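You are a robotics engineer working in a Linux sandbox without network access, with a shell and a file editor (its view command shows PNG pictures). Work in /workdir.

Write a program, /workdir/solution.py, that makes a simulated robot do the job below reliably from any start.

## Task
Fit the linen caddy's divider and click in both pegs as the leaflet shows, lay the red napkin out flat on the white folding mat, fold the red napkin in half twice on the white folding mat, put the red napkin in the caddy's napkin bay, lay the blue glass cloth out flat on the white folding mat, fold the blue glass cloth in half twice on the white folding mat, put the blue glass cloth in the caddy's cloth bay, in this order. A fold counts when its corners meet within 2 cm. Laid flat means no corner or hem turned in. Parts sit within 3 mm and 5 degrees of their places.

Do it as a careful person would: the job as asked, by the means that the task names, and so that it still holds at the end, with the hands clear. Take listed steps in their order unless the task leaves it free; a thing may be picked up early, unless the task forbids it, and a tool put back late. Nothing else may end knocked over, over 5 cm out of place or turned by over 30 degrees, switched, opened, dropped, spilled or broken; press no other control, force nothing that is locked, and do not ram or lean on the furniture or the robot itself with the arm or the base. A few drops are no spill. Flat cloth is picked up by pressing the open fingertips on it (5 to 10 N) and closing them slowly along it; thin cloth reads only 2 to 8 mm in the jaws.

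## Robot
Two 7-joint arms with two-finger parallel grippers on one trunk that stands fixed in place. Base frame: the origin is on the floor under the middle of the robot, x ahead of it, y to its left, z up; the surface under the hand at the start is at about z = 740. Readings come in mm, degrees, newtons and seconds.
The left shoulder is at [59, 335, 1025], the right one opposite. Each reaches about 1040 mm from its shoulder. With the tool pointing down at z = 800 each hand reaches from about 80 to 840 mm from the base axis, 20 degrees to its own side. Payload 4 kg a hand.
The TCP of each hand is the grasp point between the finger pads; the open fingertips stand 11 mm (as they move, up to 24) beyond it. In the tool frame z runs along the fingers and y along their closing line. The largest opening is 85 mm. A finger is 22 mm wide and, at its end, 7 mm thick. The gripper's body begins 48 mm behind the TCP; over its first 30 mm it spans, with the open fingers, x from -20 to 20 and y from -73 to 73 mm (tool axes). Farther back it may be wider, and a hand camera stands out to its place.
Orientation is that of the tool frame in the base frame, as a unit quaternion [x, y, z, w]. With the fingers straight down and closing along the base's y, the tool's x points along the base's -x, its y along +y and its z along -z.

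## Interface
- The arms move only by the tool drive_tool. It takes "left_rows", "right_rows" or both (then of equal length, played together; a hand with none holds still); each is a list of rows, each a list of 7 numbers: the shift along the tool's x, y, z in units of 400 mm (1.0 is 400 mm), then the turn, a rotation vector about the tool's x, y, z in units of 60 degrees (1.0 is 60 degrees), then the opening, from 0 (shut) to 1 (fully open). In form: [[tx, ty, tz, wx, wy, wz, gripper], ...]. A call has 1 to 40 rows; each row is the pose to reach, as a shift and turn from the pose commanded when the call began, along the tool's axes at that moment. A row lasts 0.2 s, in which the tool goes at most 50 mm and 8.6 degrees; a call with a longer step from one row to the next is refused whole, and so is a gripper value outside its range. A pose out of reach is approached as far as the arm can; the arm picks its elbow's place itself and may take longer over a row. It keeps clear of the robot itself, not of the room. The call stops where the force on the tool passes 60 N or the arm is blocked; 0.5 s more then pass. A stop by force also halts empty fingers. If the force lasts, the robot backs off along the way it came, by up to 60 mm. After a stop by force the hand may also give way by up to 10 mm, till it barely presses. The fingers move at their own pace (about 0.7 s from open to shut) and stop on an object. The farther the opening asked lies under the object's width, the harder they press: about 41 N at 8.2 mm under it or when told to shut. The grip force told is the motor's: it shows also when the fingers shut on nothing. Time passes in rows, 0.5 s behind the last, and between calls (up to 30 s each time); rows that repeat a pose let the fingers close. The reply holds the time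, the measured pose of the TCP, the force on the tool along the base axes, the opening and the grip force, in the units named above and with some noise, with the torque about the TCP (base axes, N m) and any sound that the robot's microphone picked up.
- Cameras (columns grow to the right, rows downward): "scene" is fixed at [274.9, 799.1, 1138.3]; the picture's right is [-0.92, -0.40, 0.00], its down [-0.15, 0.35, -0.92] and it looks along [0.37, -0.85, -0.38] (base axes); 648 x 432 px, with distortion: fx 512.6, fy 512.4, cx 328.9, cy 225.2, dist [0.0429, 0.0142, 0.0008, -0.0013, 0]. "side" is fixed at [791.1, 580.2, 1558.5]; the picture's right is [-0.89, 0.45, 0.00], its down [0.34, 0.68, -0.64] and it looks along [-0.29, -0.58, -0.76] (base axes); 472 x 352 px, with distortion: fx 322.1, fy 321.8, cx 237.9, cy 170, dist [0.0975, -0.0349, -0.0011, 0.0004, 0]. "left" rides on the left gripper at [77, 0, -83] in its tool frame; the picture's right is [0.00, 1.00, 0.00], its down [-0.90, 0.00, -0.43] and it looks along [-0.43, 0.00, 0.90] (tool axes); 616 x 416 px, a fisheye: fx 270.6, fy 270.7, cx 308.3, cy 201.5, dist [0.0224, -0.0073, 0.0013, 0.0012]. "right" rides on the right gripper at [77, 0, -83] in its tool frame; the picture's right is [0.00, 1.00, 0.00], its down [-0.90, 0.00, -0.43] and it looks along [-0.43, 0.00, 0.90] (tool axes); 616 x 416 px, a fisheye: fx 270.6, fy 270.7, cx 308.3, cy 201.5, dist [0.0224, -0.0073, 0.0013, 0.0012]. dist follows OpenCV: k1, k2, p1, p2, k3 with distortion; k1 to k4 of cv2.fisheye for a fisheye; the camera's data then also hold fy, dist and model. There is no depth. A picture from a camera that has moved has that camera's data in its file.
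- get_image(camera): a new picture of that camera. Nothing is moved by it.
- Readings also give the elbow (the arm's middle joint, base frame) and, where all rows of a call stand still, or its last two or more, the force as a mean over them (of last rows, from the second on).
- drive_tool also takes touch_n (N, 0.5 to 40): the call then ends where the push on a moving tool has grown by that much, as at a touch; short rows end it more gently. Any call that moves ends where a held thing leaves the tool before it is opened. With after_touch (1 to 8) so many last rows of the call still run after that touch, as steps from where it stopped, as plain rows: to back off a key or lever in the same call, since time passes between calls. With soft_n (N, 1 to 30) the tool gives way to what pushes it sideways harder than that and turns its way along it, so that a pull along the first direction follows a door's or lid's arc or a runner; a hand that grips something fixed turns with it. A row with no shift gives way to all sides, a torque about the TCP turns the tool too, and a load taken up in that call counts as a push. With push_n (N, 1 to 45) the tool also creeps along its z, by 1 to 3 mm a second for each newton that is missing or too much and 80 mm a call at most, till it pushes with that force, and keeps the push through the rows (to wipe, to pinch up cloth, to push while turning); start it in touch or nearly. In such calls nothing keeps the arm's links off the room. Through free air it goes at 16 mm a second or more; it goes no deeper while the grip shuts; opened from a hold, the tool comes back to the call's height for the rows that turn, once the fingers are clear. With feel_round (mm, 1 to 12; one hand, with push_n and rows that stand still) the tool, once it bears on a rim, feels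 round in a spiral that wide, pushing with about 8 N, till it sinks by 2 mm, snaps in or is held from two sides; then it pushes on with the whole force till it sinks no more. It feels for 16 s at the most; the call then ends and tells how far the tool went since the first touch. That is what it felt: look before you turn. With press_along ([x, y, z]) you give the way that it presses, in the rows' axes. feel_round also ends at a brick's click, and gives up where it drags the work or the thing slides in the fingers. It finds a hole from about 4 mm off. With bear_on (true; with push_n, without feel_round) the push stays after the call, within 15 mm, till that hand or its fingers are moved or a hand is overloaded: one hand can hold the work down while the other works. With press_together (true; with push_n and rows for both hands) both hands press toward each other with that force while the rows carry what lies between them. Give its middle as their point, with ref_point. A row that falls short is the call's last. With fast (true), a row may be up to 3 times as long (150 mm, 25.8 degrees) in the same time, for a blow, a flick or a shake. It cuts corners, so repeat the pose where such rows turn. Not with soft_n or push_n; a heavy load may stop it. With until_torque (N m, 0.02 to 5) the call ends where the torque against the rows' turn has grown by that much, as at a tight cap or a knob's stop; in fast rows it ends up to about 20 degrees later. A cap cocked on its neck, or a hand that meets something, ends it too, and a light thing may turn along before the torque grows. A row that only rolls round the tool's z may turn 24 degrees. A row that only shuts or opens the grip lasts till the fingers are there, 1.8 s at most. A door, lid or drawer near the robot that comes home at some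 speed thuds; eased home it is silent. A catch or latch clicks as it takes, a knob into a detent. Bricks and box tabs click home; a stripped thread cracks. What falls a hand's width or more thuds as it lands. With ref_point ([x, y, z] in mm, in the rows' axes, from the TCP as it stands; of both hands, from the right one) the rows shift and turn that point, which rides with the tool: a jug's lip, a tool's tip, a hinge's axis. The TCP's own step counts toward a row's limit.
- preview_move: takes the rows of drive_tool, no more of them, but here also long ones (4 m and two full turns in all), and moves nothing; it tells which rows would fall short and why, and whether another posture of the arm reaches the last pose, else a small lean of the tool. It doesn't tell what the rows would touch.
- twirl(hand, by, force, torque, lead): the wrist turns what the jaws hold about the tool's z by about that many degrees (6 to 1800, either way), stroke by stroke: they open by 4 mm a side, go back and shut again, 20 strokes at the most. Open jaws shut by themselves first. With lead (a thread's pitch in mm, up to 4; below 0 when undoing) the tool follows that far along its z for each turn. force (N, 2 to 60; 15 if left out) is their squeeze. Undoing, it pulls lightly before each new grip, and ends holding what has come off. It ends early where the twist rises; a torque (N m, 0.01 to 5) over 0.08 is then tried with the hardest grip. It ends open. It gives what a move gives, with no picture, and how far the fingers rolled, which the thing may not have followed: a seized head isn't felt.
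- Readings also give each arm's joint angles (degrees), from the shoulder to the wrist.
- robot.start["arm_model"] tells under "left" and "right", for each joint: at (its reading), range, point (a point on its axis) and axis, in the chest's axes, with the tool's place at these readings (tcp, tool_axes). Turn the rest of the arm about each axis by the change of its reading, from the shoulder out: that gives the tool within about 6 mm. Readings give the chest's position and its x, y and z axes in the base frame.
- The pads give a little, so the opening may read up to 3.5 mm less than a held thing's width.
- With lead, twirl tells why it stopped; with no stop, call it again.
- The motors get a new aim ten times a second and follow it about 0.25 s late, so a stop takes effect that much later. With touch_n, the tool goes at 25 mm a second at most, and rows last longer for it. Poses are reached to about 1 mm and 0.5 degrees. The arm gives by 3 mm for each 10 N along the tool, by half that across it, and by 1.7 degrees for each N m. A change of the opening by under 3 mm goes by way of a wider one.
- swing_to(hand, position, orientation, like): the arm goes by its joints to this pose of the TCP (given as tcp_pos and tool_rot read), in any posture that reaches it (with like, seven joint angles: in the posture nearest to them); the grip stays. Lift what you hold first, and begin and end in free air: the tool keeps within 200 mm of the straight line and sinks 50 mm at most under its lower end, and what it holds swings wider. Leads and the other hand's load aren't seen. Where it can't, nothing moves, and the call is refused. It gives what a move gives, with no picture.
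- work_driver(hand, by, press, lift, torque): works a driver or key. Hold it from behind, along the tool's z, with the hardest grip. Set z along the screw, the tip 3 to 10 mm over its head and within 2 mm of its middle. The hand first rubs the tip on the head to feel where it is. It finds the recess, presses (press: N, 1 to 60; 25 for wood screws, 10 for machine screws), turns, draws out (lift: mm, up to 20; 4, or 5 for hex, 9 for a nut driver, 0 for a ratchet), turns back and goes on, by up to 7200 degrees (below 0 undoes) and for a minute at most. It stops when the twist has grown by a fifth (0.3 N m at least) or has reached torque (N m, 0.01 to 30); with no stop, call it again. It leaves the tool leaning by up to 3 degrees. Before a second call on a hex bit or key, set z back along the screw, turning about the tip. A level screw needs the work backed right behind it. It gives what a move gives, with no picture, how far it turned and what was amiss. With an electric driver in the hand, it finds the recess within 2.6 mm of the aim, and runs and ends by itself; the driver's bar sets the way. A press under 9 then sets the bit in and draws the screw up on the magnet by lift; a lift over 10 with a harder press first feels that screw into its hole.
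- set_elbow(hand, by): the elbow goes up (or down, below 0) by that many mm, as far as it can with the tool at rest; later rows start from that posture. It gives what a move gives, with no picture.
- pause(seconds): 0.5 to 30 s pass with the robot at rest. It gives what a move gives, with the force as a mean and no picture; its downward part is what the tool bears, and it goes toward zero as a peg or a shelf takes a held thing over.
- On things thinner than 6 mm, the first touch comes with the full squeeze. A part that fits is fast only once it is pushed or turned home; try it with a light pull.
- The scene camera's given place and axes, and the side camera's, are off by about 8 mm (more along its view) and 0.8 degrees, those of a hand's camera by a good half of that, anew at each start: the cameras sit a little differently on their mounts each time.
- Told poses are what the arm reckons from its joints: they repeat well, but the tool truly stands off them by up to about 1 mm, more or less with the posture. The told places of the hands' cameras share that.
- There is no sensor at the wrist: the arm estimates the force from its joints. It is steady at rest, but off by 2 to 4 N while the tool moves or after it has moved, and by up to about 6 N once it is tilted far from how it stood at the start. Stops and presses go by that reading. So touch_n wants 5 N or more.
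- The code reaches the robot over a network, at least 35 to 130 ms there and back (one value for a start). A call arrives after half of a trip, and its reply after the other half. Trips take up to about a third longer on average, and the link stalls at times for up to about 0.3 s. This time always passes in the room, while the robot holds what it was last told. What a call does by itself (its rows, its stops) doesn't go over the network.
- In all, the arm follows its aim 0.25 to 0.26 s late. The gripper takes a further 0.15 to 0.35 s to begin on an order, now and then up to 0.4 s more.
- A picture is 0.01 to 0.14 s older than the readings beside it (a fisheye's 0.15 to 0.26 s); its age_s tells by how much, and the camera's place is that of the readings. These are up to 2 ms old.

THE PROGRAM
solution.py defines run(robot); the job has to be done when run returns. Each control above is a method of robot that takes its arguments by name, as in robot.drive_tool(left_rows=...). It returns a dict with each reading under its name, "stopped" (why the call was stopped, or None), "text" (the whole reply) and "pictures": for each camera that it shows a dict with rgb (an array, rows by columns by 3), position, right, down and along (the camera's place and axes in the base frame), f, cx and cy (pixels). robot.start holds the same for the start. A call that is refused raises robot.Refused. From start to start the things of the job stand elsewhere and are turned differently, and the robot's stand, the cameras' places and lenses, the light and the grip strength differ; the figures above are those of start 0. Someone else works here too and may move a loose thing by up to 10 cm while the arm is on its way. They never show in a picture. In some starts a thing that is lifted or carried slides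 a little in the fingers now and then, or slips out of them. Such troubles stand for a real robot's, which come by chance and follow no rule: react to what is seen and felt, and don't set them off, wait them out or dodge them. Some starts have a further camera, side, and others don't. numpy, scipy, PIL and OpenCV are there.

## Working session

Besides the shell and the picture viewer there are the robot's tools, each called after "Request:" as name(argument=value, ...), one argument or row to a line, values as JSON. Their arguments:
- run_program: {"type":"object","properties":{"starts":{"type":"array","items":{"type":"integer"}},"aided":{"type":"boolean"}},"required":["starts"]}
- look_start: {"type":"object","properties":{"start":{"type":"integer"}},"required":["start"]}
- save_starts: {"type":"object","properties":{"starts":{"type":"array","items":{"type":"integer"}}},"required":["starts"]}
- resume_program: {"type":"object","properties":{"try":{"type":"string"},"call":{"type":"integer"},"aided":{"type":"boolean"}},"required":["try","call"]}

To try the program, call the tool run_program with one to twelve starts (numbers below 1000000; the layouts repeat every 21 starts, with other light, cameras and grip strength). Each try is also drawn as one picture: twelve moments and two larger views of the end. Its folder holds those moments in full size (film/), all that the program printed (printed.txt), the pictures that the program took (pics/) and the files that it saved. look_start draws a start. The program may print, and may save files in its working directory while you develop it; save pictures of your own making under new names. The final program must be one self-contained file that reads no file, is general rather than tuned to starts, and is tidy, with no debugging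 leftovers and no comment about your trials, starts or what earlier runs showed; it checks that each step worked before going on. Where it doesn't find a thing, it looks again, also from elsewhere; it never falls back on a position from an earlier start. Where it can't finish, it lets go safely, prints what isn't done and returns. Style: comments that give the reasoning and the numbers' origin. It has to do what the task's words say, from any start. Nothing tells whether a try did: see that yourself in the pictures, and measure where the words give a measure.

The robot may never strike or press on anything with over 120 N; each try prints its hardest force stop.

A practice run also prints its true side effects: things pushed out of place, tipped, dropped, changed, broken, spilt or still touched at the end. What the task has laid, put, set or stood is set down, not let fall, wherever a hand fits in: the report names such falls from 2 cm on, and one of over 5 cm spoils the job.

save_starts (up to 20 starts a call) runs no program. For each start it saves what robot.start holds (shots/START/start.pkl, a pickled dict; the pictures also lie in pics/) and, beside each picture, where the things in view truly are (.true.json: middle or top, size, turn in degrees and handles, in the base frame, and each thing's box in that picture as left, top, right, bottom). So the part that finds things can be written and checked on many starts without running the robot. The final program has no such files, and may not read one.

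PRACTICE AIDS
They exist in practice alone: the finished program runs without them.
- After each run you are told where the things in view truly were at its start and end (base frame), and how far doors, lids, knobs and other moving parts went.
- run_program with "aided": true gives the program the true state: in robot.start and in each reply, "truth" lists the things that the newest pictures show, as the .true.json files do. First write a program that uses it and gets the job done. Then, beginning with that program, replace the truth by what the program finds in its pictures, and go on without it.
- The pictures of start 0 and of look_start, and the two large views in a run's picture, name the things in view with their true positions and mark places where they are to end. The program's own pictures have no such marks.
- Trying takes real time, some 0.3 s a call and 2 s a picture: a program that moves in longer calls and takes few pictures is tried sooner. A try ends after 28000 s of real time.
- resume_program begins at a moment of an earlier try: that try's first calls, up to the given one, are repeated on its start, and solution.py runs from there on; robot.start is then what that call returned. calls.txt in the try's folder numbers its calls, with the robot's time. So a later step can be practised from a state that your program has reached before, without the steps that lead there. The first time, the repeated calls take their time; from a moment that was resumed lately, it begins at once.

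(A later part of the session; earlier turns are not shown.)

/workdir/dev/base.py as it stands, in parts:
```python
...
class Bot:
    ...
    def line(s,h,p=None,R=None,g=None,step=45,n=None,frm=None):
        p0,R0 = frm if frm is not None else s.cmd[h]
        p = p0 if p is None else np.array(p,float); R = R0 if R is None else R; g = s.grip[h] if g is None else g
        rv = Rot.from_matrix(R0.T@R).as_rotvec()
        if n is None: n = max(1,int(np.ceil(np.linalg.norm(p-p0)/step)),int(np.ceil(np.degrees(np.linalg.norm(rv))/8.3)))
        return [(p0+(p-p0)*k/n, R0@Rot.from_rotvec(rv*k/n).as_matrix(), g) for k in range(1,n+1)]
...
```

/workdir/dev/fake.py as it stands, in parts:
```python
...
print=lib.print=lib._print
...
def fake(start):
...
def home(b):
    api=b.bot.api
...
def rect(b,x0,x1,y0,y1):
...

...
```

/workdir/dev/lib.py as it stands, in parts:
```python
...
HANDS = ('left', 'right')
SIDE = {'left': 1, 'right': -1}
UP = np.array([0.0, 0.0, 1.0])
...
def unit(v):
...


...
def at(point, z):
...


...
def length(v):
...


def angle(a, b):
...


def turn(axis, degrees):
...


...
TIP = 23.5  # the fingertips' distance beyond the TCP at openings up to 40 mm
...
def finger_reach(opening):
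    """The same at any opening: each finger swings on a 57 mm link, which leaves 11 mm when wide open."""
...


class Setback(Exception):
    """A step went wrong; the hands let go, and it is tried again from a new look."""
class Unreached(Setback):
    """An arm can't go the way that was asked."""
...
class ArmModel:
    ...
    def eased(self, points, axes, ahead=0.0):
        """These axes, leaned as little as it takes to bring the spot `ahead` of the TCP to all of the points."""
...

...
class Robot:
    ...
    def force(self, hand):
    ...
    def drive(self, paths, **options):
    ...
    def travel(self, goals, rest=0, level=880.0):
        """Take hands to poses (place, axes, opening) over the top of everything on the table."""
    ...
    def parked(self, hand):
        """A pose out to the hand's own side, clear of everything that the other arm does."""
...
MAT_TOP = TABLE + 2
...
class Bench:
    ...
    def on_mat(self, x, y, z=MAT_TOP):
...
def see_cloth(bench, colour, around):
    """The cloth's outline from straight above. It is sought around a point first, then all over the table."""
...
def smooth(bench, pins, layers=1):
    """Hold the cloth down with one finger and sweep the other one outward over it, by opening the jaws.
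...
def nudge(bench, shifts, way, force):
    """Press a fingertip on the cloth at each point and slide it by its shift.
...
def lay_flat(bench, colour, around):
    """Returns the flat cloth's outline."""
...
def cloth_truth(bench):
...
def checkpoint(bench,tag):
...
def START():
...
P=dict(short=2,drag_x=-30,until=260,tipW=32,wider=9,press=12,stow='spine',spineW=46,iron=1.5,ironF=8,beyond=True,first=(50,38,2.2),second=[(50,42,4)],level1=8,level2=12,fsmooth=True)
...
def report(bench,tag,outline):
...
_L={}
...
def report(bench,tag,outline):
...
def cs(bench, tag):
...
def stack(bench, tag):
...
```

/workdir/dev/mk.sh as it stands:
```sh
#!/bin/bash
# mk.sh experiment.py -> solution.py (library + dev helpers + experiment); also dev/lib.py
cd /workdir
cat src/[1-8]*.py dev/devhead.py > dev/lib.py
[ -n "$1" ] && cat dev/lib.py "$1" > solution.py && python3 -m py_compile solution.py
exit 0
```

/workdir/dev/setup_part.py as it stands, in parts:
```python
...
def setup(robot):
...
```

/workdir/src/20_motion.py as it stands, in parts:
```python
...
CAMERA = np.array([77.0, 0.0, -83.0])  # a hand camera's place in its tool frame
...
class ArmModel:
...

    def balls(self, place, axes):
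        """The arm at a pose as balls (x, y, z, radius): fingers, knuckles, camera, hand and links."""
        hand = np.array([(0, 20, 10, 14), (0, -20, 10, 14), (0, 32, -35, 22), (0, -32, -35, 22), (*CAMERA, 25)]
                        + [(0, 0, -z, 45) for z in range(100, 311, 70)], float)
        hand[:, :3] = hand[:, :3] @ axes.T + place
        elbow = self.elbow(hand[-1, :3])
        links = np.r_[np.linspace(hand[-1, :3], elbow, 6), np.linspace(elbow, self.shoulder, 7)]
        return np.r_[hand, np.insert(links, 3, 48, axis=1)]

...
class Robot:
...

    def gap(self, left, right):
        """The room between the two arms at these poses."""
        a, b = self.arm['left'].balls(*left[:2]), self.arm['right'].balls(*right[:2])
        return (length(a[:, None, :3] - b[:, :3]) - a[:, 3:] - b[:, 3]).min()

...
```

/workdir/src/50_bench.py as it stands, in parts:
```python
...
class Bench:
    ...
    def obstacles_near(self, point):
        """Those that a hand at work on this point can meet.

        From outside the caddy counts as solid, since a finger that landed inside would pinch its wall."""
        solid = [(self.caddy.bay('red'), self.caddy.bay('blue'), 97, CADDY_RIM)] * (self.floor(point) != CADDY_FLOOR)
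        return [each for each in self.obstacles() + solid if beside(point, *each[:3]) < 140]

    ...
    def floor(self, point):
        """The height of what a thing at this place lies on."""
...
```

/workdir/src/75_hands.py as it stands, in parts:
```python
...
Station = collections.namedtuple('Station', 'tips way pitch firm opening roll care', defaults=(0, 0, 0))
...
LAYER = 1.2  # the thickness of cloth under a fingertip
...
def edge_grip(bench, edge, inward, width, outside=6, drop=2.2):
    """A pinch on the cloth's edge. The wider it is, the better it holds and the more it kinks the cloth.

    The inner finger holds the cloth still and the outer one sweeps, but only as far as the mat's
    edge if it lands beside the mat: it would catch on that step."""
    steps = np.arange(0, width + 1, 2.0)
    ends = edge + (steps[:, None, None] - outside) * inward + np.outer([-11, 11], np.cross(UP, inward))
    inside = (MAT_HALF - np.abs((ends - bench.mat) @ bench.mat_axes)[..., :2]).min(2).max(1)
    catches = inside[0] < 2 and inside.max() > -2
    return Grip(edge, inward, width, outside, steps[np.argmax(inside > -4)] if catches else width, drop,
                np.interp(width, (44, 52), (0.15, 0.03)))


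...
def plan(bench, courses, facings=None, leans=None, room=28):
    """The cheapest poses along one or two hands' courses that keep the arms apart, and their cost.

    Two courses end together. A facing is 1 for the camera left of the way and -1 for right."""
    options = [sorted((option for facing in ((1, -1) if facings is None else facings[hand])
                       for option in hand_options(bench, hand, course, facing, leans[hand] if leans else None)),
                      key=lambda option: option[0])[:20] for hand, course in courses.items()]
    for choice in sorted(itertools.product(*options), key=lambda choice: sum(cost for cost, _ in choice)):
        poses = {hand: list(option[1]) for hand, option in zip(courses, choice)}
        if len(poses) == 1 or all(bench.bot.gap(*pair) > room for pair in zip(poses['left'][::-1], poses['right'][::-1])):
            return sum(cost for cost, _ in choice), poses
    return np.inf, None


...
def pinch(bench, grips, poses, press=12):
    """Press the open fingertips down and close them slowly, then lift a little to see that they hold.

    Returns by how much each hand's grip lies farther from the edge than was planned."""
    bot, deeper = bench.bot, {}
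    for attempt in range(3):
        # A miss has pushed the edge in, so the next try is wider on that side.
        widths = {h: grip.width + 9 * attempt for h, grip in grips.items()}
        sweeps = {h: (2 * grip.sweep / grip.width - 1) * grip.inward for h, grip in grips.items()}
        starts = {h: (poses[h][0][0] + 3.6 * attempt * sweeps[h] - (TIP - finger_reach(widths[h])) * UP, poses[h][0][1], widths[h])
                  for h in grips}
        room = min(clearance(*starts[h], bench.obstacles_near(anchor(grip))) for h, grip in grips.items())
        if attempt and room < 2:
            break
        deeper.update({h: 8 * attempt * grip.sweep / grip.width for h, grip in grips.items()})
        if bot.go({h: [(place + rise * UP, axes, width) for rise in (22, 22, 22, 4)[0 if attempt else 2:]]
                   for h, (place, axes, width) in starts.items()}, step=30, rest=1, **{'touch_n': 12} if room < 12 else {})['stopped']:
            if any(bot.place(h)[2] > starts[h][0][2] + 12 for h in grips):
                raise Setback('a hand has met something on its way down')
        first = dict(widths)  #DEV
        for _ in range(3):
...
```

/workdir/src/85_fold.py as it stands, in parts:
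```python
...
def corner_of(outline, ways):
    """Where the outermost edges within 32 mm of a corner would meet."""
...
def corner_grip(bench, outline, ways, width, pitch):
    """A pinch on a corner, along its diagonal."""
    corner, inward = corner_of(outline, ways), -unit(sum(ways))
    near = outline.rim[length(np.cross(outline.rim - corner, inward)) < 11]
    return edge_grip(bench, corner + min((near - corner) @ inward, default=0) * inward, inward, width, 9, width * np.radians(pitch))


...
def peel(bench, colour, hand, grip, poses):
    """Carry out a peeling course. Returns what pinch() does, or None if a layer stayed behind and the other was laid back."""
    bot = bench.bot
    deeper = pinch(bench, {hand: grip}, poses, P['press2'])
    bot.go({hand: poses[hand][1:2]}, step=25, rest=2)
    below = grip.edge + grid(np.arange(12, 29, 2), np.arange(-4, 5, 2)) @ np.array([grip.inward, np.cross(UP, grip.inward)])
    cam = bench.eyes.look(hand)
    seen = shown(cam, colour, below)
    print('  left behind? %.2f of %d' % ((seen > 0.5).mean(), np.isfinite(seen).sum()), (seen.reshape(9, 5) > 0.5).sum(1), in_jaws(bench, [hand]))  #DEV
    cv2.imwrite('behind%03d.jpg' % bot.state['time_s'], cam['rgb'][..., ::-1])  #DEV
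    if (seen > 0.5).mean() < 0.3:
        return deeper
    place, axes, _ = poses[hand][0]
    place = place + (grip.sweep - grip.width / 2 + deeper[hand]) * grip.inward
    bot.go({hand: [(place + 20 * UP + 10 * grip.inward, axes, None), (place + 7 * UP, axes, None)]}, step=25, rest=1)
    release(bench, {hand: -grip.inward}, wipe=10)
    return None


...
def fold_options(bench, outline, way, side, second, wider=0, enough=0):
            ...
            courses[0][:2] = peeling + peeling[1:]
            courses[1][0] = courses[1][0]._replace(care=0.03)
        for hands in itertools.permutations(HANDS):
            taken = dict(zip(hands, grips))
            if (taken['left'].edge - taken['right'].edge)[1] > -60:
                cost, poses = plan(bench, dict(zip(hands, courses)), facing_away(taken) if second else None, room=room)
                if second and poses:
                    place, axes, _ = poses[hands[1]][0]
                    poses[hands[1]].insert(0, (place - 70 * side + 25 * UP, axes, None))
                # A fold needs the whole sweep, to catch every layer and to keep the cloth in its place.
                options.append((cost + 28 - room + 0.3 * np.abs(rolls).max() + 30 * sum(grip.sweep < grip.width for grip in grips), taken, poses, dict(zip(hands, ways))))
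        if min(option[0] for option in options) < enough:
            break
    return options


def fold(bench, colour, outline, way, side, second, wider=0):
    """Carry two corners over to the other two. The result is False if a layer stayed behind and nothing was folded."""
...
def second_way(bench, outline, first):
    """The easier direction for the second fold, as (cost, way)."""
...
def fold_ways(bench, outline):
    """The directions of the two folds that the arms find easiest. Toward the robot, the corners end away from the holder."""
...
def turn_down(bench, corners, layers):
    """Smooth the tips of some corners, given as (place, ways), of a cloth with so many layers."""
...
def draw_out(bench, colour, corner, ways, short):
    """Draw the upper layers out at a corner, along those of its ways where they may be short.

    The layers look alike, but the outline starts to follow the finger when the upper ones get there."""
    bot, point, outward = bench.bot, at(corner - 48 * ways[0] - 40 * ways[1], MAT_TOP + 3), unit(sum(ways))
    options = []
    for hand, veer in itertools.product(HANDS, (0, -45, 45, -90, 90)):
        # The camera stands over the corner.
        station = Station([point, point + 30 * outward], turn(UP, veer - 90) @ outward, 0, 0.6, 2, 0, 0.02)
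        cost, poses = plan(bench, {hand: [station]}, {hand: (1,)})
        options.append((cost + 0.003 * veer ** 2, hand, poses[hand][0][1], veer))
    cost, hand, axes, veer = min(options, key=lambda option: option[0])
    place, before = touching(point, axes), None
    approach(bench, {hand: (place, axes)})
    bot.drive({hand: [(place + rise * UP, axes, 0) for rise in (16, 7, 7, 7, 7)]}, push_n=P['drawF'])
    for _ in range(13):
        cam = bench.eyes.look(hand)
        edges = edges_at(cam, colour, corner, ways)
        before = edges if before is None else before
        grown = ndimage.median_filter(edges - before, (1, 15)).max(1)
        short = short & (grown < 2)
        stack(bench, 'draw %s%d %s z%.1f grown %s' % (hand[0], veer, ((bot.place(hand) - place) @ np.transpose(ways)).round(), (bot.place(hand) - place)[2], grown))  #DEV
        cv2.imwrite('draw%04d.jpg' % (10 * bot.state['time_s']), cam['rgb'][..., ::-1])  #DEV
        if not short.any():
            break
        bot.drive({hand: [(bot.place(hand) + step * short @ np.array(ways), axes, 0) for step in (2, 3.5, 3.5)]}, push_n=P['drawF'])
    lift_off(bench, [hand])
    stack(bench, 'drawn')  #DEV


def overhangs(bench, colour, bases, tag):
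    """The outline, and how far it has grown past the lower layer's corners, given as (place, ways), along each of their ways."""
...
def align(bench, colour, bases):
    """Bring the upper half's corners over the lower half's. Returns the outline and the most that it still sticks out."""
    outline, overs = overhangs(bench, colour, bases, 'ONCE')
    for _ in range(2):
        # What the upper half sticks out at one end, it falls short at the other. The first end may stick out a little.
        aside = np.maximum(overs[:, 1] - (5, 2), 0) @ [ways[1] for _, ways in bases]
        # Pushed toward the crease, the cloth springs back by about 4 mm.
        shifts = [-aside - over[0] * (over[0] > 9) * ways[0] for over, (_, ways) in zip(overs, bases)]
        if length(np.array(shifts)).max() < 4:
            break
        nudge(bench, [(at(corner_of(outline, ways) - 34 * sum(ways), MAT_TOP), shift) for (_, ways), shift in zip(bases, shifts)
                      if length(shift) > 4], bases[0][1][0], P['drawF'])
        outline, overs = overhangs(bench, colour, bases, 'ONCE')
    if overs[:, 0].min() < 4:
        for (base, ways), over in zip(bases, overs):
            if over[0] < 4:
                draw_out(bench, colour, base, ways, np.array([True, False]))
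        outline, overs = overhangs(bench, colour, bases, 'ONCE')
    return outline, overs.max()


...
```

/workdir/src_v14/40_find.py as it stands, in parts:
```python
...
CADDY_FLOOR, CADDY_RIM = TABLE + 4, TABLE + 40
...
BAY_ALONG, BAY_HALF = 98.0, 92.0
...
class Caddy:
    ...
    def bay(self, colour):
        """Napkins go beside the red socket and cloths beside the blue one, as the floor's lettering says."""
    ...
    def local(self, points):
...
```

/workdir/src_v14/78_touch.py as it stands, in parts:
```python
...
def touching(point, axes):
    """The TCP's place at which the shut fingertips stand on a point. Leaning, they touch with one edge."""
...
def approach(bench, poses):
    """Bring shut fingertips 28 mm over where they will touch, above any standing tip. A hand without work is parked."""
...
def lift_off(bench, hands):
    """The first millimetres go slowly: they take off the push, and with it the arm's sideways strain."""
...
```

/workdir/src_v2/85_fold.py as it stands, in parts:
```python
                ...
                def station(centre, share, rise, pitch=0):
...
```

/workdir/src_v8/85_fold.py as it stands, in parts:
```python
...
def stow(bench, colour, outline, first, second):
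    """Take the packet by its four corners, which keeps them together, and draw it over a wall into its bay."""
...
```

```bash
cd /workdir; cp -r src src_v15; grep -n "P.update" dev/e74.py; cat dev/f13.py | head -40; for d in runs/074* runs/075*; do grep -h "^   held t.*l(ahead\|^   laid t.*l(ahead\|^   smoothed t.*l(ahead\|^ONCE" $d/log.txt | head -7 | sed 's/ONCE t=[0-9]* sides \[[^]]*\]//; s/ t[0-9]* / /; s/ahead //g; s/ in /,/g; s/ z [0-9/]*//g' | tr -s ' ' | tr '\n' '|' | cut -c1-250; echo " ${d:5}"; done | grep held
```

```text
29:    P.update(until=340, drawF=7.5, first=(((40, 4), (40, 4)), (6, 6), (-12, 2)), second=((peel_, (40, 3)), (4, 1), (-11, -4)))
from fake import *
import time
P.update(first=(((40, 4), (40, 4)), (6, 6), (-4, 2)), second=(((43,5), (40, 3)), (4, 1), (-15, -11)))
for s in map(int,sys.argv[1:]):
  for col in ('red','blue'):
    b,api=fake(s); o=rect(b,-149,149,-160,138) if col=='red' else rect(b,-138,138,-160,150); t=time.time()
    print('start',s,b.mat,col)
    first,second=fold_ways(b,o); print('  chosen',round(bearing(first)),round(bearing(second)),'%.1fs'%(time.time()-t))
    h=halved(o,first); t=time.time()
    opt=fold_options(b,h,second,first,True); print('   ',[round(min(o[0],999)) for o in opt],'%.1fs'%(time.time()-t))
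    c,g,p,w=min(opt,key=lambda o:o[0])
    print('    ',np.round(c),[(k,'lean',[round(lean_of(q[1])) for q in p[k]]) for k in g] if p else None)
 held l(-26,32) r(-30,17)| laid l(-8,18) r(-23,12)| smoothed l(-3,5) r(-12,-0)| l(-3,5) r(-12,-0) top 15| l(16,5) r(5,4) top 17|
 held l(-28,18) r(-25,18)| laid l(-23,13) r(-12,7)| smoothed l(-21,8) r(-6,-4)| l(-21,8) r(-6,-4) top 16| l(5,10) r(7,-7) top 15| l(5,10) r(6,-10) top 16| l(2,3) r(10,-4) top 14|
 held l(-33,16) r(-30,26)| laid l(-37,13) r(-16,11)| smoothed l(-27,5) r(-10,-1)| l(-27,5) r(-10,-1) top 17| l(-5,10) r(-1,-6) top 18|
 held l(-31,19) r(-32,15)| laid l(-28,7) r(-24,11)| smoothed l(-28,-1) r(-20,8)| l(-28,-1) r(-20,8) top 15| l(-4,-3) r(2,8) top 15|
 held l(-30,19) r(-21,16)| laid l(-31,17) r(-6,9)| smoothed l(10,-17) r(15,10)| l(-100,-218) r(55,145) top 60| l(-91,46) r(58,132) top 41| l(-73,107) r(56,132) top 40| l(-73,107) r(56,132) top 40|
 held l(-24,20) r(-34,19)| laid l(-17,14) r(-29,9)| smoothed l(-18,3) r(-25,4)| l(-18,3) r(-25,4) top 14| l(2,-1) r(-1,9) top 15|
 held l(-25,22) r(-27,21)| laid l(-22,17) r(-10,3)| smoothed l(-14,9) r(-6,-3)| l(-14,9) r(-6,-3) top 20| l(-1,11) r(5,-3) top 20|
 held l(-29,19) r(-29,20)| laid l(-26,4) r(-22,12)| smoothed l(-27,-3) r(-19,8)| l(-27,-3) r(-19,8) top 14| l(-1,-2) r(4,11) top 17|
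 held l(-7,6) r(-2,29)| laid l(-9,2) r(5,21)| smoothed l(-2,-7) r(12,11)| l(-2,-7) r(12,11) top 17| l(-5,-12) r(12,17) top 18| l(-7,-17) r(15,22) top 18| l(-4,-14) r(20,20) top 17|
 held l(-19,20) r(-22,10)| laid l(-14,7) r(-9,1)| smoothed l(3,-21) r(10,17)| l(-97,17) r(20,42) top 33| l(-67,7) r(34,41) top 24| l(-54,1) r(34,40) top 23| l(-46,-1) r(45,39) top 16|
 held l(-23,35) r(-20,22)| laid l(-16,28) r(-11,16)| smoothed l(-11,22) r(-7,9)| l(-11,22) r(-7,9) top 32| l(11,23) r(6,9) top 24|
 held l(-17,20) r(-13,23)| laid l(-0,20) r(10,11)| smoothed l(17,13) r(21,9)| l(17,13) r(21,9) top 19| l(5,14) r(6,6) top 18| l(10,16) r(13,7) top 18|
 held l(-21,22) r(-24,18)| laid l(-14,15) r(-18,12)| smoothed l(-13,2) r(-12,6)| l(-13,2) r(-12,6) top 14| l(8,2) r(-1,7) top 18| l(7,-1) r(-1,6) top 16| l(12,-2) r(5,8) top 16|
 held l(-21,23) r(-27,20)| laid l(-9,11) r(-28,18)| smoothed l(-7,-2) r(-15,10)| l(-7,-2) r(-15,10) top 18| l(1,-0) r(-5,14) top 17|
 held l(-25,20) r(-24,21)| laid l(-8,10) r(-14,10)| smoothed l(-0,2) r(-8,3)| l(-0,2) r(-8,3) top 14| l(6,1) r(0,5) top 13|
 held l(-18,26) r(-17,9)| laid l(-3,17) r(-6,-3)| smoothed l(4,10) r(-2,-7)| l(4,10) r(-2,-7) top 15| l(16,11) r(8,-6) top 15| l(29,7) r(8,-4) top 15| l(13,5) r(8,-3) top 16|
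 held l(-10,-2) r(10,36)| laid l(-22,-2) r(25,28)| smoothed l(-14,-12) r(29,25)| l(-14,-12) r(29,25) top 20| l(-21,-20) r(35,32) top 23| l(-15,-18) r(42,32) top 20|
 held l(-27,21) r(-30,11)| laid l(-13,4) r(-16,7)| smoothed l(-14,-3) r(-15,8)| l(-14,-3) r(-15,8) top 14| l(-1,-5) r(2,8) top 16| l(-1,-5) r(-6,12) top 15| l(3,-4) r(2,12) top 16|
```

```bash
cd /workdir; cat dev/fake.py; python3 - <<'E'
import re
def sub(path, old, new, n=1):
    s=open(path).read(); assert s.count(old)>=1, (path, old); open(path,'w').write(s.replace(old,new,n))
sub('src/50_bench.py','''        From outside the caddy counts as solid, since a finger that landed inside would pinch its wall."""
        solid = [(self.caddy.bay('red'), self.caddy.bay('blue'), 97, CADDY_RIM)] * (self.floor(point) != CADDY_FLOOR)
''','''        But for the middle of its bays the caddy counts as solid, since fingers astride a wall would pinch it."""
        bays = self.caddy.bay('red'), self.caddy.bay('blue')
        inside = any(np.abs(self.caddy.local(point) - self.caddy.local(bay))[:2].max() < BAY_HALF - 20 for bay in bays)
        solid = [(*bays, 97, CADDY_RIM)] * (not inside)
''')
sub('src/75_hands.py','np.outer([-11, 11], np.cross(UP, inward))','np.outer(np.arange(-11, 12, 2), np.cross(UP, inward))')
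sub('src/75_hands.py','''        # A miss has pushed the edge in, so the next try is wider on that side.
''','''        # A miss has pushed the edge in, under the inner finger. So the next try is wider on that side, and more level.
''')
sub('src/75_hands.py','''- (TIP - finger_reach(widths[h])) * UP, poses[h][0][1], widths[h])
                  for h in grips}
''','''- (TIP - finger_reach(widths[h])) * UP,
                      turn(np.cross(UP, grip.inward), 0.3 * attempt * np.degrees(grip.drop / grip.width)) @ poses[h][0][1], widths[h])
                  for h, grip in grips.items()}
''')
sub('src/85_fold.py','''    """A pinch on a corner, along its diagonal."""
    corner, inward = corner_of(outline, ways), -unit(sum(ways))
    near = outline.rim[length(np.cross(outline.rim - corner, inward)) < 11]
    return edge_grip(bench, corner + min((near - corner) @ inward, default=0) * inward, inward, width, 9, width * np.radians(pitch))
''','''    """A pinch on a corner, along its diagonal. The inner finger must stand still, else it drags the whole cloth."""
    corner, inward = corner_of(outline, ways), -unit(sum(ways))
    near = outline.rim[length(np.cross(outline.rim - corner, inward)) < 11]
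    tip = corner + min((near - corner) @ inward, default=0) * inward
    grips = [edge_grip(bench, tip, inward, width - nearer, 9 - nearer, (width - nearer) * np.radians(pitch)) for nearer in range(0, 17, 2)]
    return next((grip for grip in grips if grip.sweep == grip.width), grips[0])
''')
sub('src/85_fold.py','if (seen > 0.5).mean() < 0.3:','if (seen > 0.5).mean() < 0.12:')
sub('src/85_fold.py','''                    poses[hands[1]].insert(0, (place - 70 * side + 25 * UP, axes, None))
''','''                    place = place - 70 * side + 25 * UP
                    poses[hands[1]].insert(0, (place, bench.bot.arm[hands[1]].eased([place, place + 48 * UP], axes), None))
''')
s=open('src/78_touch.py').read()
s+='''

def stroke(bench, pin, start, end, force):
    """One hand holds all layers down at `pin`, and the other strokes away from it, which draws each layer taut."""
    bot, way, options = bench.bot, unit(end - start), []
    # The holding hand leans away, so that the stroking one can be upright and turn over a tip that stands up.
    for (holder, mover), (back, ahead) in itertools.product(itertools.permutations(HANDS), ((-32, 0), (-12, 22))):
        cost, poses = plan(bench, {holder: [Station([pin], way, back, 0.31, 2, 0, 0.005)],
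                                   mover: [Station([start, (start + end) / 2, end], way, ahead, 0.6, 2, 0, 0.01)]}, room=22)
        options.append((cost + 0.6 * ahead, holder, mover, poses))
    cost, holder, mover, poses = min(options, key=lambda option: option[0])
    print('   stroke options', [round(min(o[0], 999)) for o in options], holder)  #DEV
    if cost > 150:
        raise Unreached('no fingertip gets there')
    poses = {h: (touching(point, poses[h][0][1]), poses[h][0][1]) for h, point in ((holder, pin), (mover, start))}
    approach(bench, poses)
    rows = [(16, 0)] + [(3, share) for share in np.r_[[0] * 5, np.linspace(0, 1, 2 + int(length(end - start) / 7)), 1]]
    bot.drive({h: [(place + rise * UP + share * (h == mover) * (end - start), axes, 0) for rise, share in rows]
               for h, (place, axes) in poses.items()}, push_n=force)
    print('   stroke end', [(h[0], 'z%.1f' % (bot.place(h) - poses[h][0])[2], bot.force(h).round().tolist(), 'tilt%.0f' % angle(bot.axes(h)[:, 2], -UP)) for h in poses], bot.state['stopped'] or '')  #DEV
    lift_off(bench, poses)


def press_crease(bench, one, other, layers):
    """Pat a crease flat with the open fingertips, 38 mm from spot to spot. The arm gives 3 mm for the 10 N of a pat."""
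    bot, way = bench.bot, unit(other - one)
    count = max(int(round(length(other - one) / 130)), 1)
    step = length(other - one) / (4 * count - 1)
    opening = min(2 * step - 7, 78)
    for k in range(count):
        spots = [at(one + (4 * k + 1 + j) * step * way, bench.floor(one) + LAYER * layers) for j in range(2)]
        cost, poses = min((plan(bench, {h: [Station(spots, way, 0, 4, opening, 0, 0.05)]}) for h in HANDS), key=lambda option: option[0])
        if cost > 100:
            continue
        (hand, ((place, axes, _),)), = poses.items()
        place = place + (TIP - finger_reach(opening)) * axes[:, 2]
        bot.travel({h: (place + 40 * UP, axes, opening) if h == hand else bot.parked(h) for h in HANDS}, level=850)
        bot.drive({hand: [(place + spot - spots[0] + rise * UP, axes, opening) for spot in spots for rise in (32, 14, 3, -4, -4, -4, 10, 32)]})
        print('   pressed', hand, round(cost), bot.state['stopped'] or '')  #DEV
'''
open('src/78_touch.py','w').write(s)
E
sed -n 95,150p src/40_find.py
```

```text
"""A kinematic stand-in for the robot: checks that the planning code runs, and the poses' slack."""
import sys,pickle; sys.path.insert(0,'/workdir/dev')
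import numpy as np, lib
from lib import *
from truths import truth as true_things
print=lib.print=lib._print
VERB=[True]
class Api:
    Refused=KeyError
    def __init__(s,start):
        s.start=pickle.load(open('/workdir/shots/%d/start.pkl'%start,'rb')); s.st=dict(s.start); s.worst=(1e9,1e9); s.bot=None
    def drive_tool(s,left_rows=None,right_rows=None,**k):
        P={}
        for h,rows in (('left',left_rows),('right',right_rows)):
            p,R=np.array(s.st[h+'_tcp_pos']),Rotation.from_quat(s.st[h+'_tool_rot']).as_matrix()
            if rows is None: P[h]=[(p,R)]*40; continue
            P[h]=[(p+R@np.array(r[:3])*400,R@Rotation.from_rotvec(np.radians(np.array(r[3:6])*60)).as_matrix()) for r in rows]
            s.st[h+'_tcp_pos']=P[h][-1][0].tolist(); s.st[h+'_tool_rot']=Rotation.from_matrix(P[h][-1][1]).as_quat().tolist(); s.st[h+'_opening']=max(rows[-1][6]*85,2)
        sl=min(s.bot.arm[h].slack(*q) for h in P for q in P[h]); g=min(s.bot.gap(a,b) for a,b in zip(P['left'],P['right']))
        if sl<-10 and VERB[0]:
            import traceback
            h,k=min(((h,k) for h in P for k in range(len(P[h]))),key=lambda a:s.bot.arm[a[0]].slack(*P[a[0]][a[1]]))
            y,l=yaw_and_lean(P[h][k][1]); print('   slack',round(sl),h,k,len(P[h]),P[h][k][0].round(),round(y),l[:2].round(),[f.name+':%d'%f.lineno for f in traceback.extract_stack()[-5:-2]],s.bot.arm[h].posture(*P[h][k]).round())
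        s.worst=(min(s.worst[0],sl),min(s.worst[1],g)); s.st['time_s']+=0.5+0.2*len(left_rows or right_rows)
        return dict(s.st,stopped=None)
    def preview_move(s,**k): return dict(text='every row is in reach')
    def pause(s,seconds): return dict(s.st,stopped=None)
def fake(start):
    api=Api(start); b=Bench(api); api.bot=b.bot; t=true_things(start)
    b.mat=np.array(t['white folding mat']['top']); b.mat_axes=np.eye(3)
    b.caddy=Caddy(b.mat+[-61,399.2,38],b.mat+[139,399.2,38]); h=b.mat+[207,0,0]
    b.holder=[(h-[0,75,0],h+[0,75,0],35,HOLDER_TOP)]; b.colour='red'
    b.bot.raise_elbows=lambda hands:False; b.bot.wound=lambda h:False; home(b); return b,api
def home(b):
    api=b.bot.api
    for h,pose in (('left',b.bot.parked('left')),('right',b.bot.viewing('right',b.mat,330))):
        api.st[h+'_tcp_pos']=pose[0].tolist(); api.st[h+'_tool_rot']=Rotation.from_matrix(pose[1]).as_quat().tolist()
    b.bot.state.update(api.st); api.worst=(1e9,1e9)
def rect(b,x0,x1,y0,y1):
    c=[b.on_mat(*p,744) for p in ((x0,y0),(x1,y0),(x1,y1),(x0,y1))]
    return Outline(np.concatenate([np.linspace(c[k-1],c[k],100,endpoint=False) for k in range(4)]),True)

lib.mark=lambda *a:print('MOVE',a[1])
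lib.stretch=lambda b,l:length(b.bot.tips('left')-b.bot.tips('right'))
    def ring(image, inner, outer):
        distance = np.hypot(*np.indices((51, 51)) - 25)
        weights = (np.clip(outer - distance + 0.5, 0, 1) - np.clip(inner - distance + 0.5, 0, 1) * (inner > 0)).astype(np.float32)
        return cv2.filter2D(image, -1, weights / weights.sum())
    if hollow:
        score = ring(values, radius + 2, radius + 5) ** 2 * (1 - ring(light, 0, radius) / (ring(light, radius, radius + 4) + 0.01))
    else:
        score = ring(values, 0, radius) - ring(values, radius + 8, radius + 14)
    found = []
    for row, column in np.argwhere((score == ndimage.maximum_filter(score, 21)) & (score > 0.2))[:200]:
        weights = np.clip(score - 0.8 * score[row, column], 0, None)[max(row - 5, 0):row + 6, max(column - 5, 0):column + 6]
        near = places[max(row - 5, 0):row + 6, max(column - 5, 0):column + 6]
        found.append((float(score[row, column]), np.tensordot(weights / weights.sum(), near, 2)))
    return sorted(found, key=lambda spot: -spot[0])[:12]


class Caddy:
    """The caddy's frame, from its red and blue socket. x runs from red to blue, y toward the sockets."""

    def __init__(self, red, blue):
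        self.x = unit(at(blue - red, 0))
        self.y = np.cross(UP, self.x)
        self.middle = at((red + blue) / 2 - SOCKET_ASIDE * self.y, CADDY_FLOOR)

    def socket(self, colour):
        return at(self.middle + SOCKET_ASIDE * self.y + self.x * SOCKET_ALONG * (1 if colour == 'blue' else -1), CADDY_RIM)

    def bay(self, colour):
        """Napkins go beside the red socket and cloths beside the blue one, as the floor's lettering says."""
        return self.middle + self.x * BAY_ALONG * (1 if colour == 'blue' else -1)

    def local(self, points):
        return (np.asarray(points) - self.middle) @ np.array([self.x, self.y, UP]).T

    def shifted(self, shift):
        return Caddy(self.socket('red') + shift, self.socket('blue') + shift)

    def obstacles(self):
        corners = [self.middle + 194.5 * a * self.x + 97.5 * b * self.y for a, b in ((-1, -1), (1, -1), (1, 1), (-1, 1))]
        return [(corners[k - 1], corners[k], 2, CADDY_RIM) for k in range(4)] + [
            (self.middle - 94 * self.y, self.middle + 94 * self.y, 3, CADDY_FLOOR + 50)] + [
            (self.socket(colour), self.socket(colour), 15, CADDY_RIM + 20) for colour in ('red', 'blue')]


def find_caddy(pictures, centre, half, pegged=()):
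    """The best red and blue pair at the sockets' spacing. Open sockets show a hole, pegged ones a cap."""
    pairs = []
    for cam in pictures:
        found = [spots(cam, colour, centre, half, *((CADDY_RIM + 12, 11, False) if colour in pegged else (CADDY_RIM, 4.5, True)))
                 for colour in ('red', 'blue')]
        for (one, red), (other, blue) in itertools.product(*found):
            miss = abs(np.linalg.norm((blue - red)[:2]) - 2 * SOCKET_ALONG)
            if miss < (12 if pegged else 6):
                pairs.append((min(one, other) - miss / 50, red, blue))
    if not pairs:
        return None
```

```bash
cd /workdir; cat >> src/85_fold.py <<'E'


def tauten(bench, outline, ways, force=8):
    """Stroke from the closed corner to the open one. All four layers are as long as each other along that line."""
    closed, corner = corner_of(outline, (-ways[0], -ways[1])), corner_of(outline, ways)
    way, z = unit(corner - closed), bench.floor(outline.middle) + 4
    short = 16 if bench.floor(outline.middle) == CADDY_FLOOR else 6
    stroke(bench, at(closed + 28 * way, z), at(closed + 95 * way, z), at(corner - short * way, z), force)
E
python3 - <<'E'
def sub(path, old, new, n=1):
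    s=open(path).read(); assert s.count(old)>=1, (path, old); open(path,'w').write(s.replace(old,new,n))
sub('src/85_fold.py','''    lift_off(bench, [hand])
    stack(bench, 'drawn')  #DEV
''','''    lift_off(bench, [hand])
    stack(bench, 'drawn')  #DEV
    return not short.any()
''')
sub('src/85_fold.py','''            if over[0] < 4:
                draw_out(bench, colour, base, ways, np.array([True, False]))
''','''            if over[0] < 4 and not draw_out(bench, colour, base, ways, np.array([True, False])):
                raise Setback('a corner has fallen short')
''')
E
cat > dev/e76.py <<'E'
_odds = corner_odds
def aided_odds(bench):
    def corner_odds(outline, trail):
        vertices, odds = _odds(outline, trail); t = cloth_truth(bench)
        if not t: return vertices, odds
        T = np.array(t['own_corners'])
        return vertices, [0.95 if length((T - v.point)[:, :2]).min() < 18 else min(o, 0.5) for v, o in zip(vertices, odds)]
    globals()['corner_odds'] = corner_odds
def crease(bench, outline, way, side, layers):
    ends = [corner_of(outline, (-way, s * side)) + 7 * way - 14 * s * side for s in (-1, 1)]
    press_crease(bench, *ends, layers)
def seen(bench, colour, around, tag):
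    outline = see_cloth(bench, colour, around); report(bench, tag, outline); return outline
def attempt(f, *a):
    try: f(*a)
    except Unreached as e: print('UNREACHED', e)
def fold_test(bench, colour, outline, k):
    first, second = fold_ways(bench, outline)
    bases = [(corner_of(outline, ways), ways) for ways in ((first, second), (first, -second))]
    fold(bench, colour, outline, first, second, False)
    for n in range(3):
        turn_down(bench, bases[n > 0:], 2); stack(bench, 'smoothed')
        outline, apart = align(bench, colour, bases)
        if n == 0 and k % 3:
            crease(bench, outline, first, second, 2); stack(bench, 'IRONED1')
            outline, overs = overhangs(bench, colour, bases, 'ONCE')
        second = second_way(bench, outline, first)[1]
        ways = second, first
        base = corner_of(outline, ways)
        if fold(bench, colour, outline, second, first, True, 9 * n): break
    else: raise Setback('one layer')
    outline = seen(bench, colour, base - 70 * sum(ways), 'TWICE')
    if k // 2 % 2:
        crease(bench, outline, *ways, 4); stack(bench, 'IRONED2'); outline = seen(bench, colour, outline.middle, 'TWICE')
        attempt(tauten, bench, outline, ways); stack(bench, 'STROKED'); outline = seen(bench, colour, outline.middle, 'TWICE')
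        turn_down(bench, [(base, ways)], 4); stack(bench, 'smoothed')
    else:
        attempt(tauten, bench, outline, ways); stack(bench, 'STROKED'); outline = seen(bench, colour, outline.middle, 'TWICE')
        crease(bench, outline, *ways, 4); stack(bench, 'IRONED2'); outline = seen(bench, colour, outline.middle, 'TWICE')
        attempt(tauten, bench, outline, ways, 12); stack(bench, 'STROKED12')
    outline, (over,) = overhangs(bench, colour, [(base, ways)], 'TWICE')
    if np.any(over > (13, 9)):
        nudge(bench, [(at(base - 30 * sum(ways), MAT_TOP + 3), -((over - 2) * (over > (13, 9))) @ np.array(ways))], ways[0], P['drawF'])
        outline, (over,) = overhangs(bench, colour, [(base, ways)], 'TWICE')
    if np.any(over < 4):
        draw_out(bench, colour, base, ways, over < 4)
        outline, (over,) = overhangs(bench, colour, [(base, ways)], 'TWICE')
    return outline, ways
def run(robot):
    bench = setup(robot); k = START() // 21; aided_odds(bench)
    colour = 'blue' if k % 2 else 'red'; bench.colour = colour
    if colour == 'blue': P['drag_x'] = 90
    P.update(until=300, drawF=7.5, first=(((40, 3.2), (40, 3.2)), (6, 6), (-10, 2)), second=(((50, 4.5), (40, 3)), (4, 1), (-11, -4)))
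    try:
        outline = lay_flat(bench, colour, bench.on_mat(0, -350)); checkpoint(bench, 'flat'); cs(bench, 'FLAT')
        outline, ways = fold_test(bench, colour, outline, k)
        ways = stow(bench, colour, outline, ways); _L['second'], _L['first'] = ways; stack(bench, 'free')
        outline = seen(bench, colour, bench.caddy.bay(colour), 'STOWED')
        attempt(tauten, bench, outline, ways); stack(bench, 'STROKED')
        outline = seen(bench, colour, bench.caddy.bay(colour), 'STOWED')
    except Setback as e: print('SETBACK', e)
    except Exception: print(traceback.format_exc())
E
cat dev/setup_part.py dev/e76.py > dev/_e.py; dev/mk.sh dev/_e.py
cat > dev/f14.py <<'E'
from fake import *
import time
P.update(drawF=7.5)
for s in map(int,sys.argv[1:]):
    b,api=fake(s); print('start',s,b.mat); x,y=np.eye(3)[:2]
    o=rect(b,-149,7,-160,138); e=[corner_of(o,(x,k*y))-7*x-14*k*y for k in (-1,1)]; t=api.st['time_s']; press_crease(b,*e,2); print(' t',api.st['time_s']-t,api.worst)
    o=rect(b,-149,7,-160,-4); ways=(-y,-x); home(b); t=time.time()
    try: tauten(b,o,ways); print(' mat',api.worst,time.time()-t)
    except Setback as e: print(e)
    for col in ('red','blue'):
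        c=b.caddy.bay(col)-b.mat; o=rect(b,c[0]-75,c[0]+75,c[1]-68,c[1]+82); home(b)
        try: tauten(b,o,ways); print(' bay',col,api.worst)
        except Setback as e: print(e)
E
cd dev; python3 f14.py 11 1 0 16 5 2>&1 | cut -c1-200
```

```text
start 11 [598. -35. 742.]
   pressed right 0 
   pressed left 0 
 t 13.8 (np.float64(81.90037106562912), np.float64(457.28482044549435))
   stroke options [999, 999, 999, 999] left
no fingertip gets there
   stroke options [999, 999, 999, 999] left
no fingertip gets there
   stroke options [999, 999, 999, 999] left
no fingertip gets there
start 1 [ 398. -135.  742.]
   pressed left 0 
   pressed left 0 
 t 14.8 (np.float64(7.072050260853985), np.float64(184.67319709706823))
   stroke options [999, 999, 999, 999] left
no fingertip gets there
   stroke options [999, 999, 999, 999] left
no fingertip gets there
   stroke options [999, 999, 999, 999] left
no fingertip gets there
start 0 [498. -35. 742.]
   pressed left 0 
   pressed left 0 
 t 14.8 (np.float64(26.53378509496713), np.float64(288.04902237751804))
   stroke options [999, 999, 999, 999] left
no fingertip gets there
   stroke options [999, 999, 999, 999] left
no fingertip gets there
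   stroke options [999, 999, 999, 999] left
no fingertip gets there
start 16 [447.  15. 742.]
   pressed left 0 
   pressed right 0 
 t 15.8 (np.float64(9.548448494074862), np.float64(327.25721802399676))
   stroke options [999, 999, 999, 999] left
no fingertip gets there
   stroke options [999, 999, 999, 999] left
no fingertip gets there
   stroke options [999, 999, 999, 999] left
no fingertip gets there
start 5 [ 548. -185.  742.]
   pressed right 0 
   pressed right 0 
 t 11.8 (np.float64(49.76686522748815), np.float64(503.3885624760178))
   stroke options [999, 999, 999, 999] left
no fingertip gets there
   stroke options [999, 999, 999, 999] left
no fingertip gets there
   stroke options [999, 999, 999, 999] left
no fingertip gets there
```

```bash
cd /workdir; python3 - <<'E'
def sub(path, old, new, n=1):
    s=open(path).read(); assert s.count(old)>=1, (path, old); open(path,'w').write(s.replace(old,new,n))
sub('src/20_motion.py','''    def balls(self, place, axes):''','''    def balls(self, place, axes, opening):''')
sub('src/20_motion.py','''np.array([(0, 20, 10, 14), (0, -20, 10, 14), (0, 32, -35, 22), (0, -32, -35, 22), (*CAMERA, 25)]
                        + [(0, 0, -z, 45) for z in range(100, 311, 70)], float)''','''np.array([(0, side * (opening / 2 + y), z, radius) for side in (1, -1) for y, z, radius in ((2, 10, 14), (14, -35, 22))]
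                        + [(*CAMERA, 25)] + [(0, 0, -z, 45) for z in range(100, 311, 70)], float)''')
sub('src/20_motion.py','''    def gap(self, left, right):''','''    def gap(self, left, right, opening=36):''')
sub('src/20_motion.py',"balls(*left[:2]), self.arm['right'].balls(*right[:2])","balls(*left[:2], opening), self.arm['right'].balls(*right[:2], opening)")
sub('src/75_hands.py','''    for choice in sorted(itertools.product(*options), key=lambda choice: sum(cost for cost, _ in choice)):
''','''    opening = min(max(course[0].opening for course in courses.values()), 36)
    for choice in sorted(itertools.product(*options), key=lambda choice: sum(cost for cost, _ in choice)):
''')
sub('src/75_hands.py','bench.bot.gap(*pair) > room','bench.bot.gap(*pair, opening) > room')
sub('src/78_touch.py','''    for (holder, mover), (back, ahead) in itertools.product(itertools.permutations(HANDS), ((-32, 0), (-12, 22))):
        cost, poses = plan(bench, {holder: [Station([pin], way, back, 0.31, 2, 0, 0.005)],
                                   mover: [Station([start, (start + end) / 2, end], way, ahead, 0.6, 2, 0, 0.01)]}, room=22)
        options.append((cost + 0.6 * ahead, holder, mover, poses))
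''','''    def station(tips, lean, veer):
        return Station(tips, turn(UP, -veer) @ way, lean * np.cos(np.radians(veer)), 0.6, 2, lean * np.sin(np.radians(veer)), 0.005)

    for (holder, mover), (back, ahead) in itertools.product(itertools.permutations(HANDS), ((-35, 0), (-20, 20))):
        for veers in itertools.product((0, 90), repeat=2) if (start - pin)[1] * SIDE[mover] > 0 else ():
            cost, poses = plan(bench, {holder: [station([pin], back, veers[0])],
                                       mover: [station([start, (start + end) / 2, end], ahead, veers[1])]}, room=20)
            options.append((cost + 0.6 * ahead + 0.05 * veers[1], holder, mover, poses))
''')
E
sed -i 's/^    def station(tips, lean, veer):/\n&/' src/78_touch.py
dev/mk.sh dev/_e.py; cd dev; python3 f14.py 11 1 0 16 5 2>&1 | cut -c1-200 | grep -v pressed
```

```text
start 11 [598. -35. 742.]
 t 13.8 (np.float64(81.90037106562912), np.float64(457.28482044549435))
   stroke options [2, 17, 2, 17, 17, 26, 17, 26] left
   stroke end [('l', 'z3.0', [0.0, 0.0, 0.0], 'tilt35'), ('r', 'z3.0', [0.0, 0.0, 0.0], 'tilt0')] 
 mat (np.float64(15.677868511231623), np.float64(20.8307938595578)) 0.14393210411071777
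   stroke options [999, 89, 999, 81, 999, 86, 999, 79] left
   stroke end [('l', 'z3.0', [0.0, 0.0, 0.0], 'tilt0'), ('r', 'z3.0', [0.0, 0.0, 0.0], 'tilt28')] 
 bay red (np.float64(6.342911465680714), np.float64(20.280995351012763))
   stroke options [269, 999, 260, 999, 260, 999, 252, 999] left
no fingertip gets there
start 1 [ 398. -135.  742.]
 t 14.8 (np.float64(7.072050260853985), np.float64(184.67319709706823))
   stroke options [7, 18, 7, 18, 22, 36, 22, 36] left
   stroke end [('l', 'z3.0', [0.0, 0.0, 0.0], 'tilt35'), ('r', 'z3.0', [0.0, 0.0, 0.0], 'tilt20')] 
 mat (np.float64(6.494932918644565), np.float64(-4.412557623535427)) 0.12991690635681152
   stroke options [44, 999, 999, 999, 999, 999, 999, 999] left
   stroke end [('l', 'z3.0', [0.0, 0.0, 0.0], 'tilt38'), ('r', 'z3.0', [0.0, 0.0, 0.0], 'tilt8')] 
 bay red (np.float64(28.99722446520866), np.float64(-4.94936357893102))
   stroke options [999, 999, 999, 999, 999, 999, 999, 999] left
no fingertip gets there
start 0 [498. -35. 742.]
 t 14.8 (np.float64(26.53378509496713), np.float64(288.04902237751804))
   stroke options [3, 17, 3, 17, 18, 28, 18, 28] left
   stroke end [('l', 'z3.0', [0.0, 0.0, 0.0], 'tilt35'), ('r', 'z3.0', [0.0, 0.0, 0.0], 'tilt8')] 
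 mat (np.float64(13.245503770375791), np.float64(-5.817022415150454)) 0.15374541282653809
   stroke options [999, 999, 999, 999, 999, 999, 999, 999] left
no fingertip gets there
   stroke options [999, 999, 172, 999, 999, 999, 165, 999] left
no fingertip gets there
start 16 [447.  15. 742.]
 t 15.8 (np.float64(9.548448494074862), np.float64(327.25721802399676))
   stroke options [4, 20, 4, 20, 22, 32, 22, 32] left
   stroke end [('l', 'z3.0', [0.0, 0.0, 0.0], 'tilt35'), ('r', 'z3.0', [0.0, 0.0, 0.0], 'tilt12')] 
 mat (np.float64(10.187202054783157), np.float64(-5.763901631606032)) 0.183488130569458
   stroke options [999, 999, 999, 999, 999, 999, 999, 999] left
no fingertip gets there
   stroke options [999, 999, 157, 999, 999, 999, 150, 999] left
   stroke end [('l', 'z3.0', [0.0, 0.0, 0.0], 'tilt0'), ('r', 'z3.0', [0.0, 0.0, 0.0], 'tilt25')] 
 bay blue (np.float64(-7.421220526283605), np.float64(7.581511205147791))
start 5 [ 548. -185.  742.]
 t 11.8 (np.float64(49.76686522748815), np.float64(503.3885624760178))
   stroke options [4, 13, 6, 15, 17, 24, 18, 25] left
   stroke end [('l', 'z3.0', [0.0, 0.0, 0.0], 'tilt35'), ('r', 'z3.0', [0.0, 0.0, 0.0], 'tilt4')] 
 mat (np.float64(6.101789133078114), np.float64(-5.1262835310479815)) 0.12509512901306152
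   stroke options [999, 999, 999, 999, 999, 999, 999, 999] left
no fingertip gets there
   stroke options [999, 999, 999, 999, 999, 999, 999, 999] left
no fingertip gets there
```

```bash
cd /workdir; python3 - <<'E'
def sub(path, old, new, n=1):
    s=open(path).read(); assert s.count(old)>=1, (path, old); open(path,'w').write(s.replace(old,new,n))
sub('dev/e76.py','''        attempt(tauten, bench, outline, ways); stack(bench, 'STROKED')
        outline = seen(bench, colour, bench.caddy.bay(colour), 'STOWED')
''','''        inch(bench, outline, ways)
        outline = seen(bench, colour, bench.caddy.bay(colour), 'STOWED')
''')
sub('dev/e76.py','''def fold_test(''','''def inch(bench, outline, ways):
    way = unit(sum(ways)); P['sweep_pitch'] = -0.3
    for back in (150, 92):
        smooth(bench, [(corner_of(outline, ways) - back * way, way)], 4); stack(bench, 'INCH%d' % back)
def fold_test(''')
sub('dev/f14.py','''try: tauten(b,o,ways); print(' bay',col,api.worst)''','''try: lib.inch(b,o,ways); print(' bay',col,api.worst)''')
E
cat dev/setup_part.py dev/e76.py > dev/_e.py; dev/mk.sh dev/_e.py; cat dev/e76.py >> dev/lib.py; cd dev; python3 f14.py 11 1 0 2>&1 | cut -c1-200 | grep -v "pressed\|stroke"; cd ..; python3 -c "
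print([21*(157+i)+l for i,l in enumerate((0,1,3,4,5,8,10,11,13,14,16,17))])"
```

```text
start 11 [598. -35. 742.]
 t 13.8 (np.float64(81.90037106562912), np.float64(457.28482044549435))
 mat (np.float64(15.677868511231623), np.float64(20.8307938595578)) 0.1576225757598877
  smoothed -12 [('l', 'lean0', 'z4.0', 70.0, [0.0, 0.0, 0.0])] 
  smoothed -12 [('l', 'lean0', 'z4.0', 70.0, [0.0, 0.0, 0.0])] 
 bay red (np.float64(43.06757392088135), np.float64(479.8922902647869))
  smoothed -11 [('l', 'lean0', 'z4.0', 70.0, [0.0, 0.0, 0.0])] 
  smoothed -9 [('l', 'lean-3', 'z4.0', 70.0, [0.0, 0.0, 0.0])] 
 bay blue (np.float64(10.04212894688419), np.float64(479.8922902647869))
start 1 [ 398. -135.  742.]
 t 14.8 (np.float64(7.072050260853985), np.float64(184.67319709706823))
 mat (np.float64(6.494932918644565), np.float64(-4.412557623535427)) 0.11948966979980469
  smoothed -12 [('r', 'lean0', 'z4.0', 70.0, [0.0, 0.0, 0.0])] 
  smoothed -12 [('r', 'lean0', 'z4.0', 70.0, [0.0, 0.0, 0.0])] 
 bay red (np.float64(28.99722446520866), np.float64(208.64930384715365))
  smoothed -12 [('l', 'lean0', 'z4.0', 70.0, [0.0, 0.0, 0.0])] 
  smoothed -10 [('l', 'lean-3', 'z4.0', 70.0, [0.0, 0.0, 0.0])] 
 bay blue (np.float64(7.217285372698072), np.float64(359.0665206335271))
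start 0 [498. -35. 742.]
 t 14.8 (np.float64(26.53378509496713), np.float64(288.04902237751804))
 mat (np.float64(13.245503770375791), np.float64(-5.817022415150454)) 0.11825203895568848
  smoothed -11 [('l', 'lean0', 'z4.0', 70.0, [0.0, 0.0, 0.0])] 
  smoothed -12 [('r', 'lean0', 'z4.0', 70.0, [0.0, 0.0, 0.0])] 
 bay red (np.float64(18.803438520909367), np.float64(178.63762316355132))
  smoothed -12 [('l', 'lean0', 'z4.0', 70.0, [0.0, 0.0, 0.0])] 
  smoothed -10 [('l', 'lean-3', 'z4.0', 70.0, [0.0, 0.0, 0.0])] 
 bay blue (np.float64(26.5021796142767), np.float64(445.37327456249034))
[3297, 3319, 3342, 3364, 3386, 3410, 3433, 3455, 3478, 3500, 3523, 3545]
```

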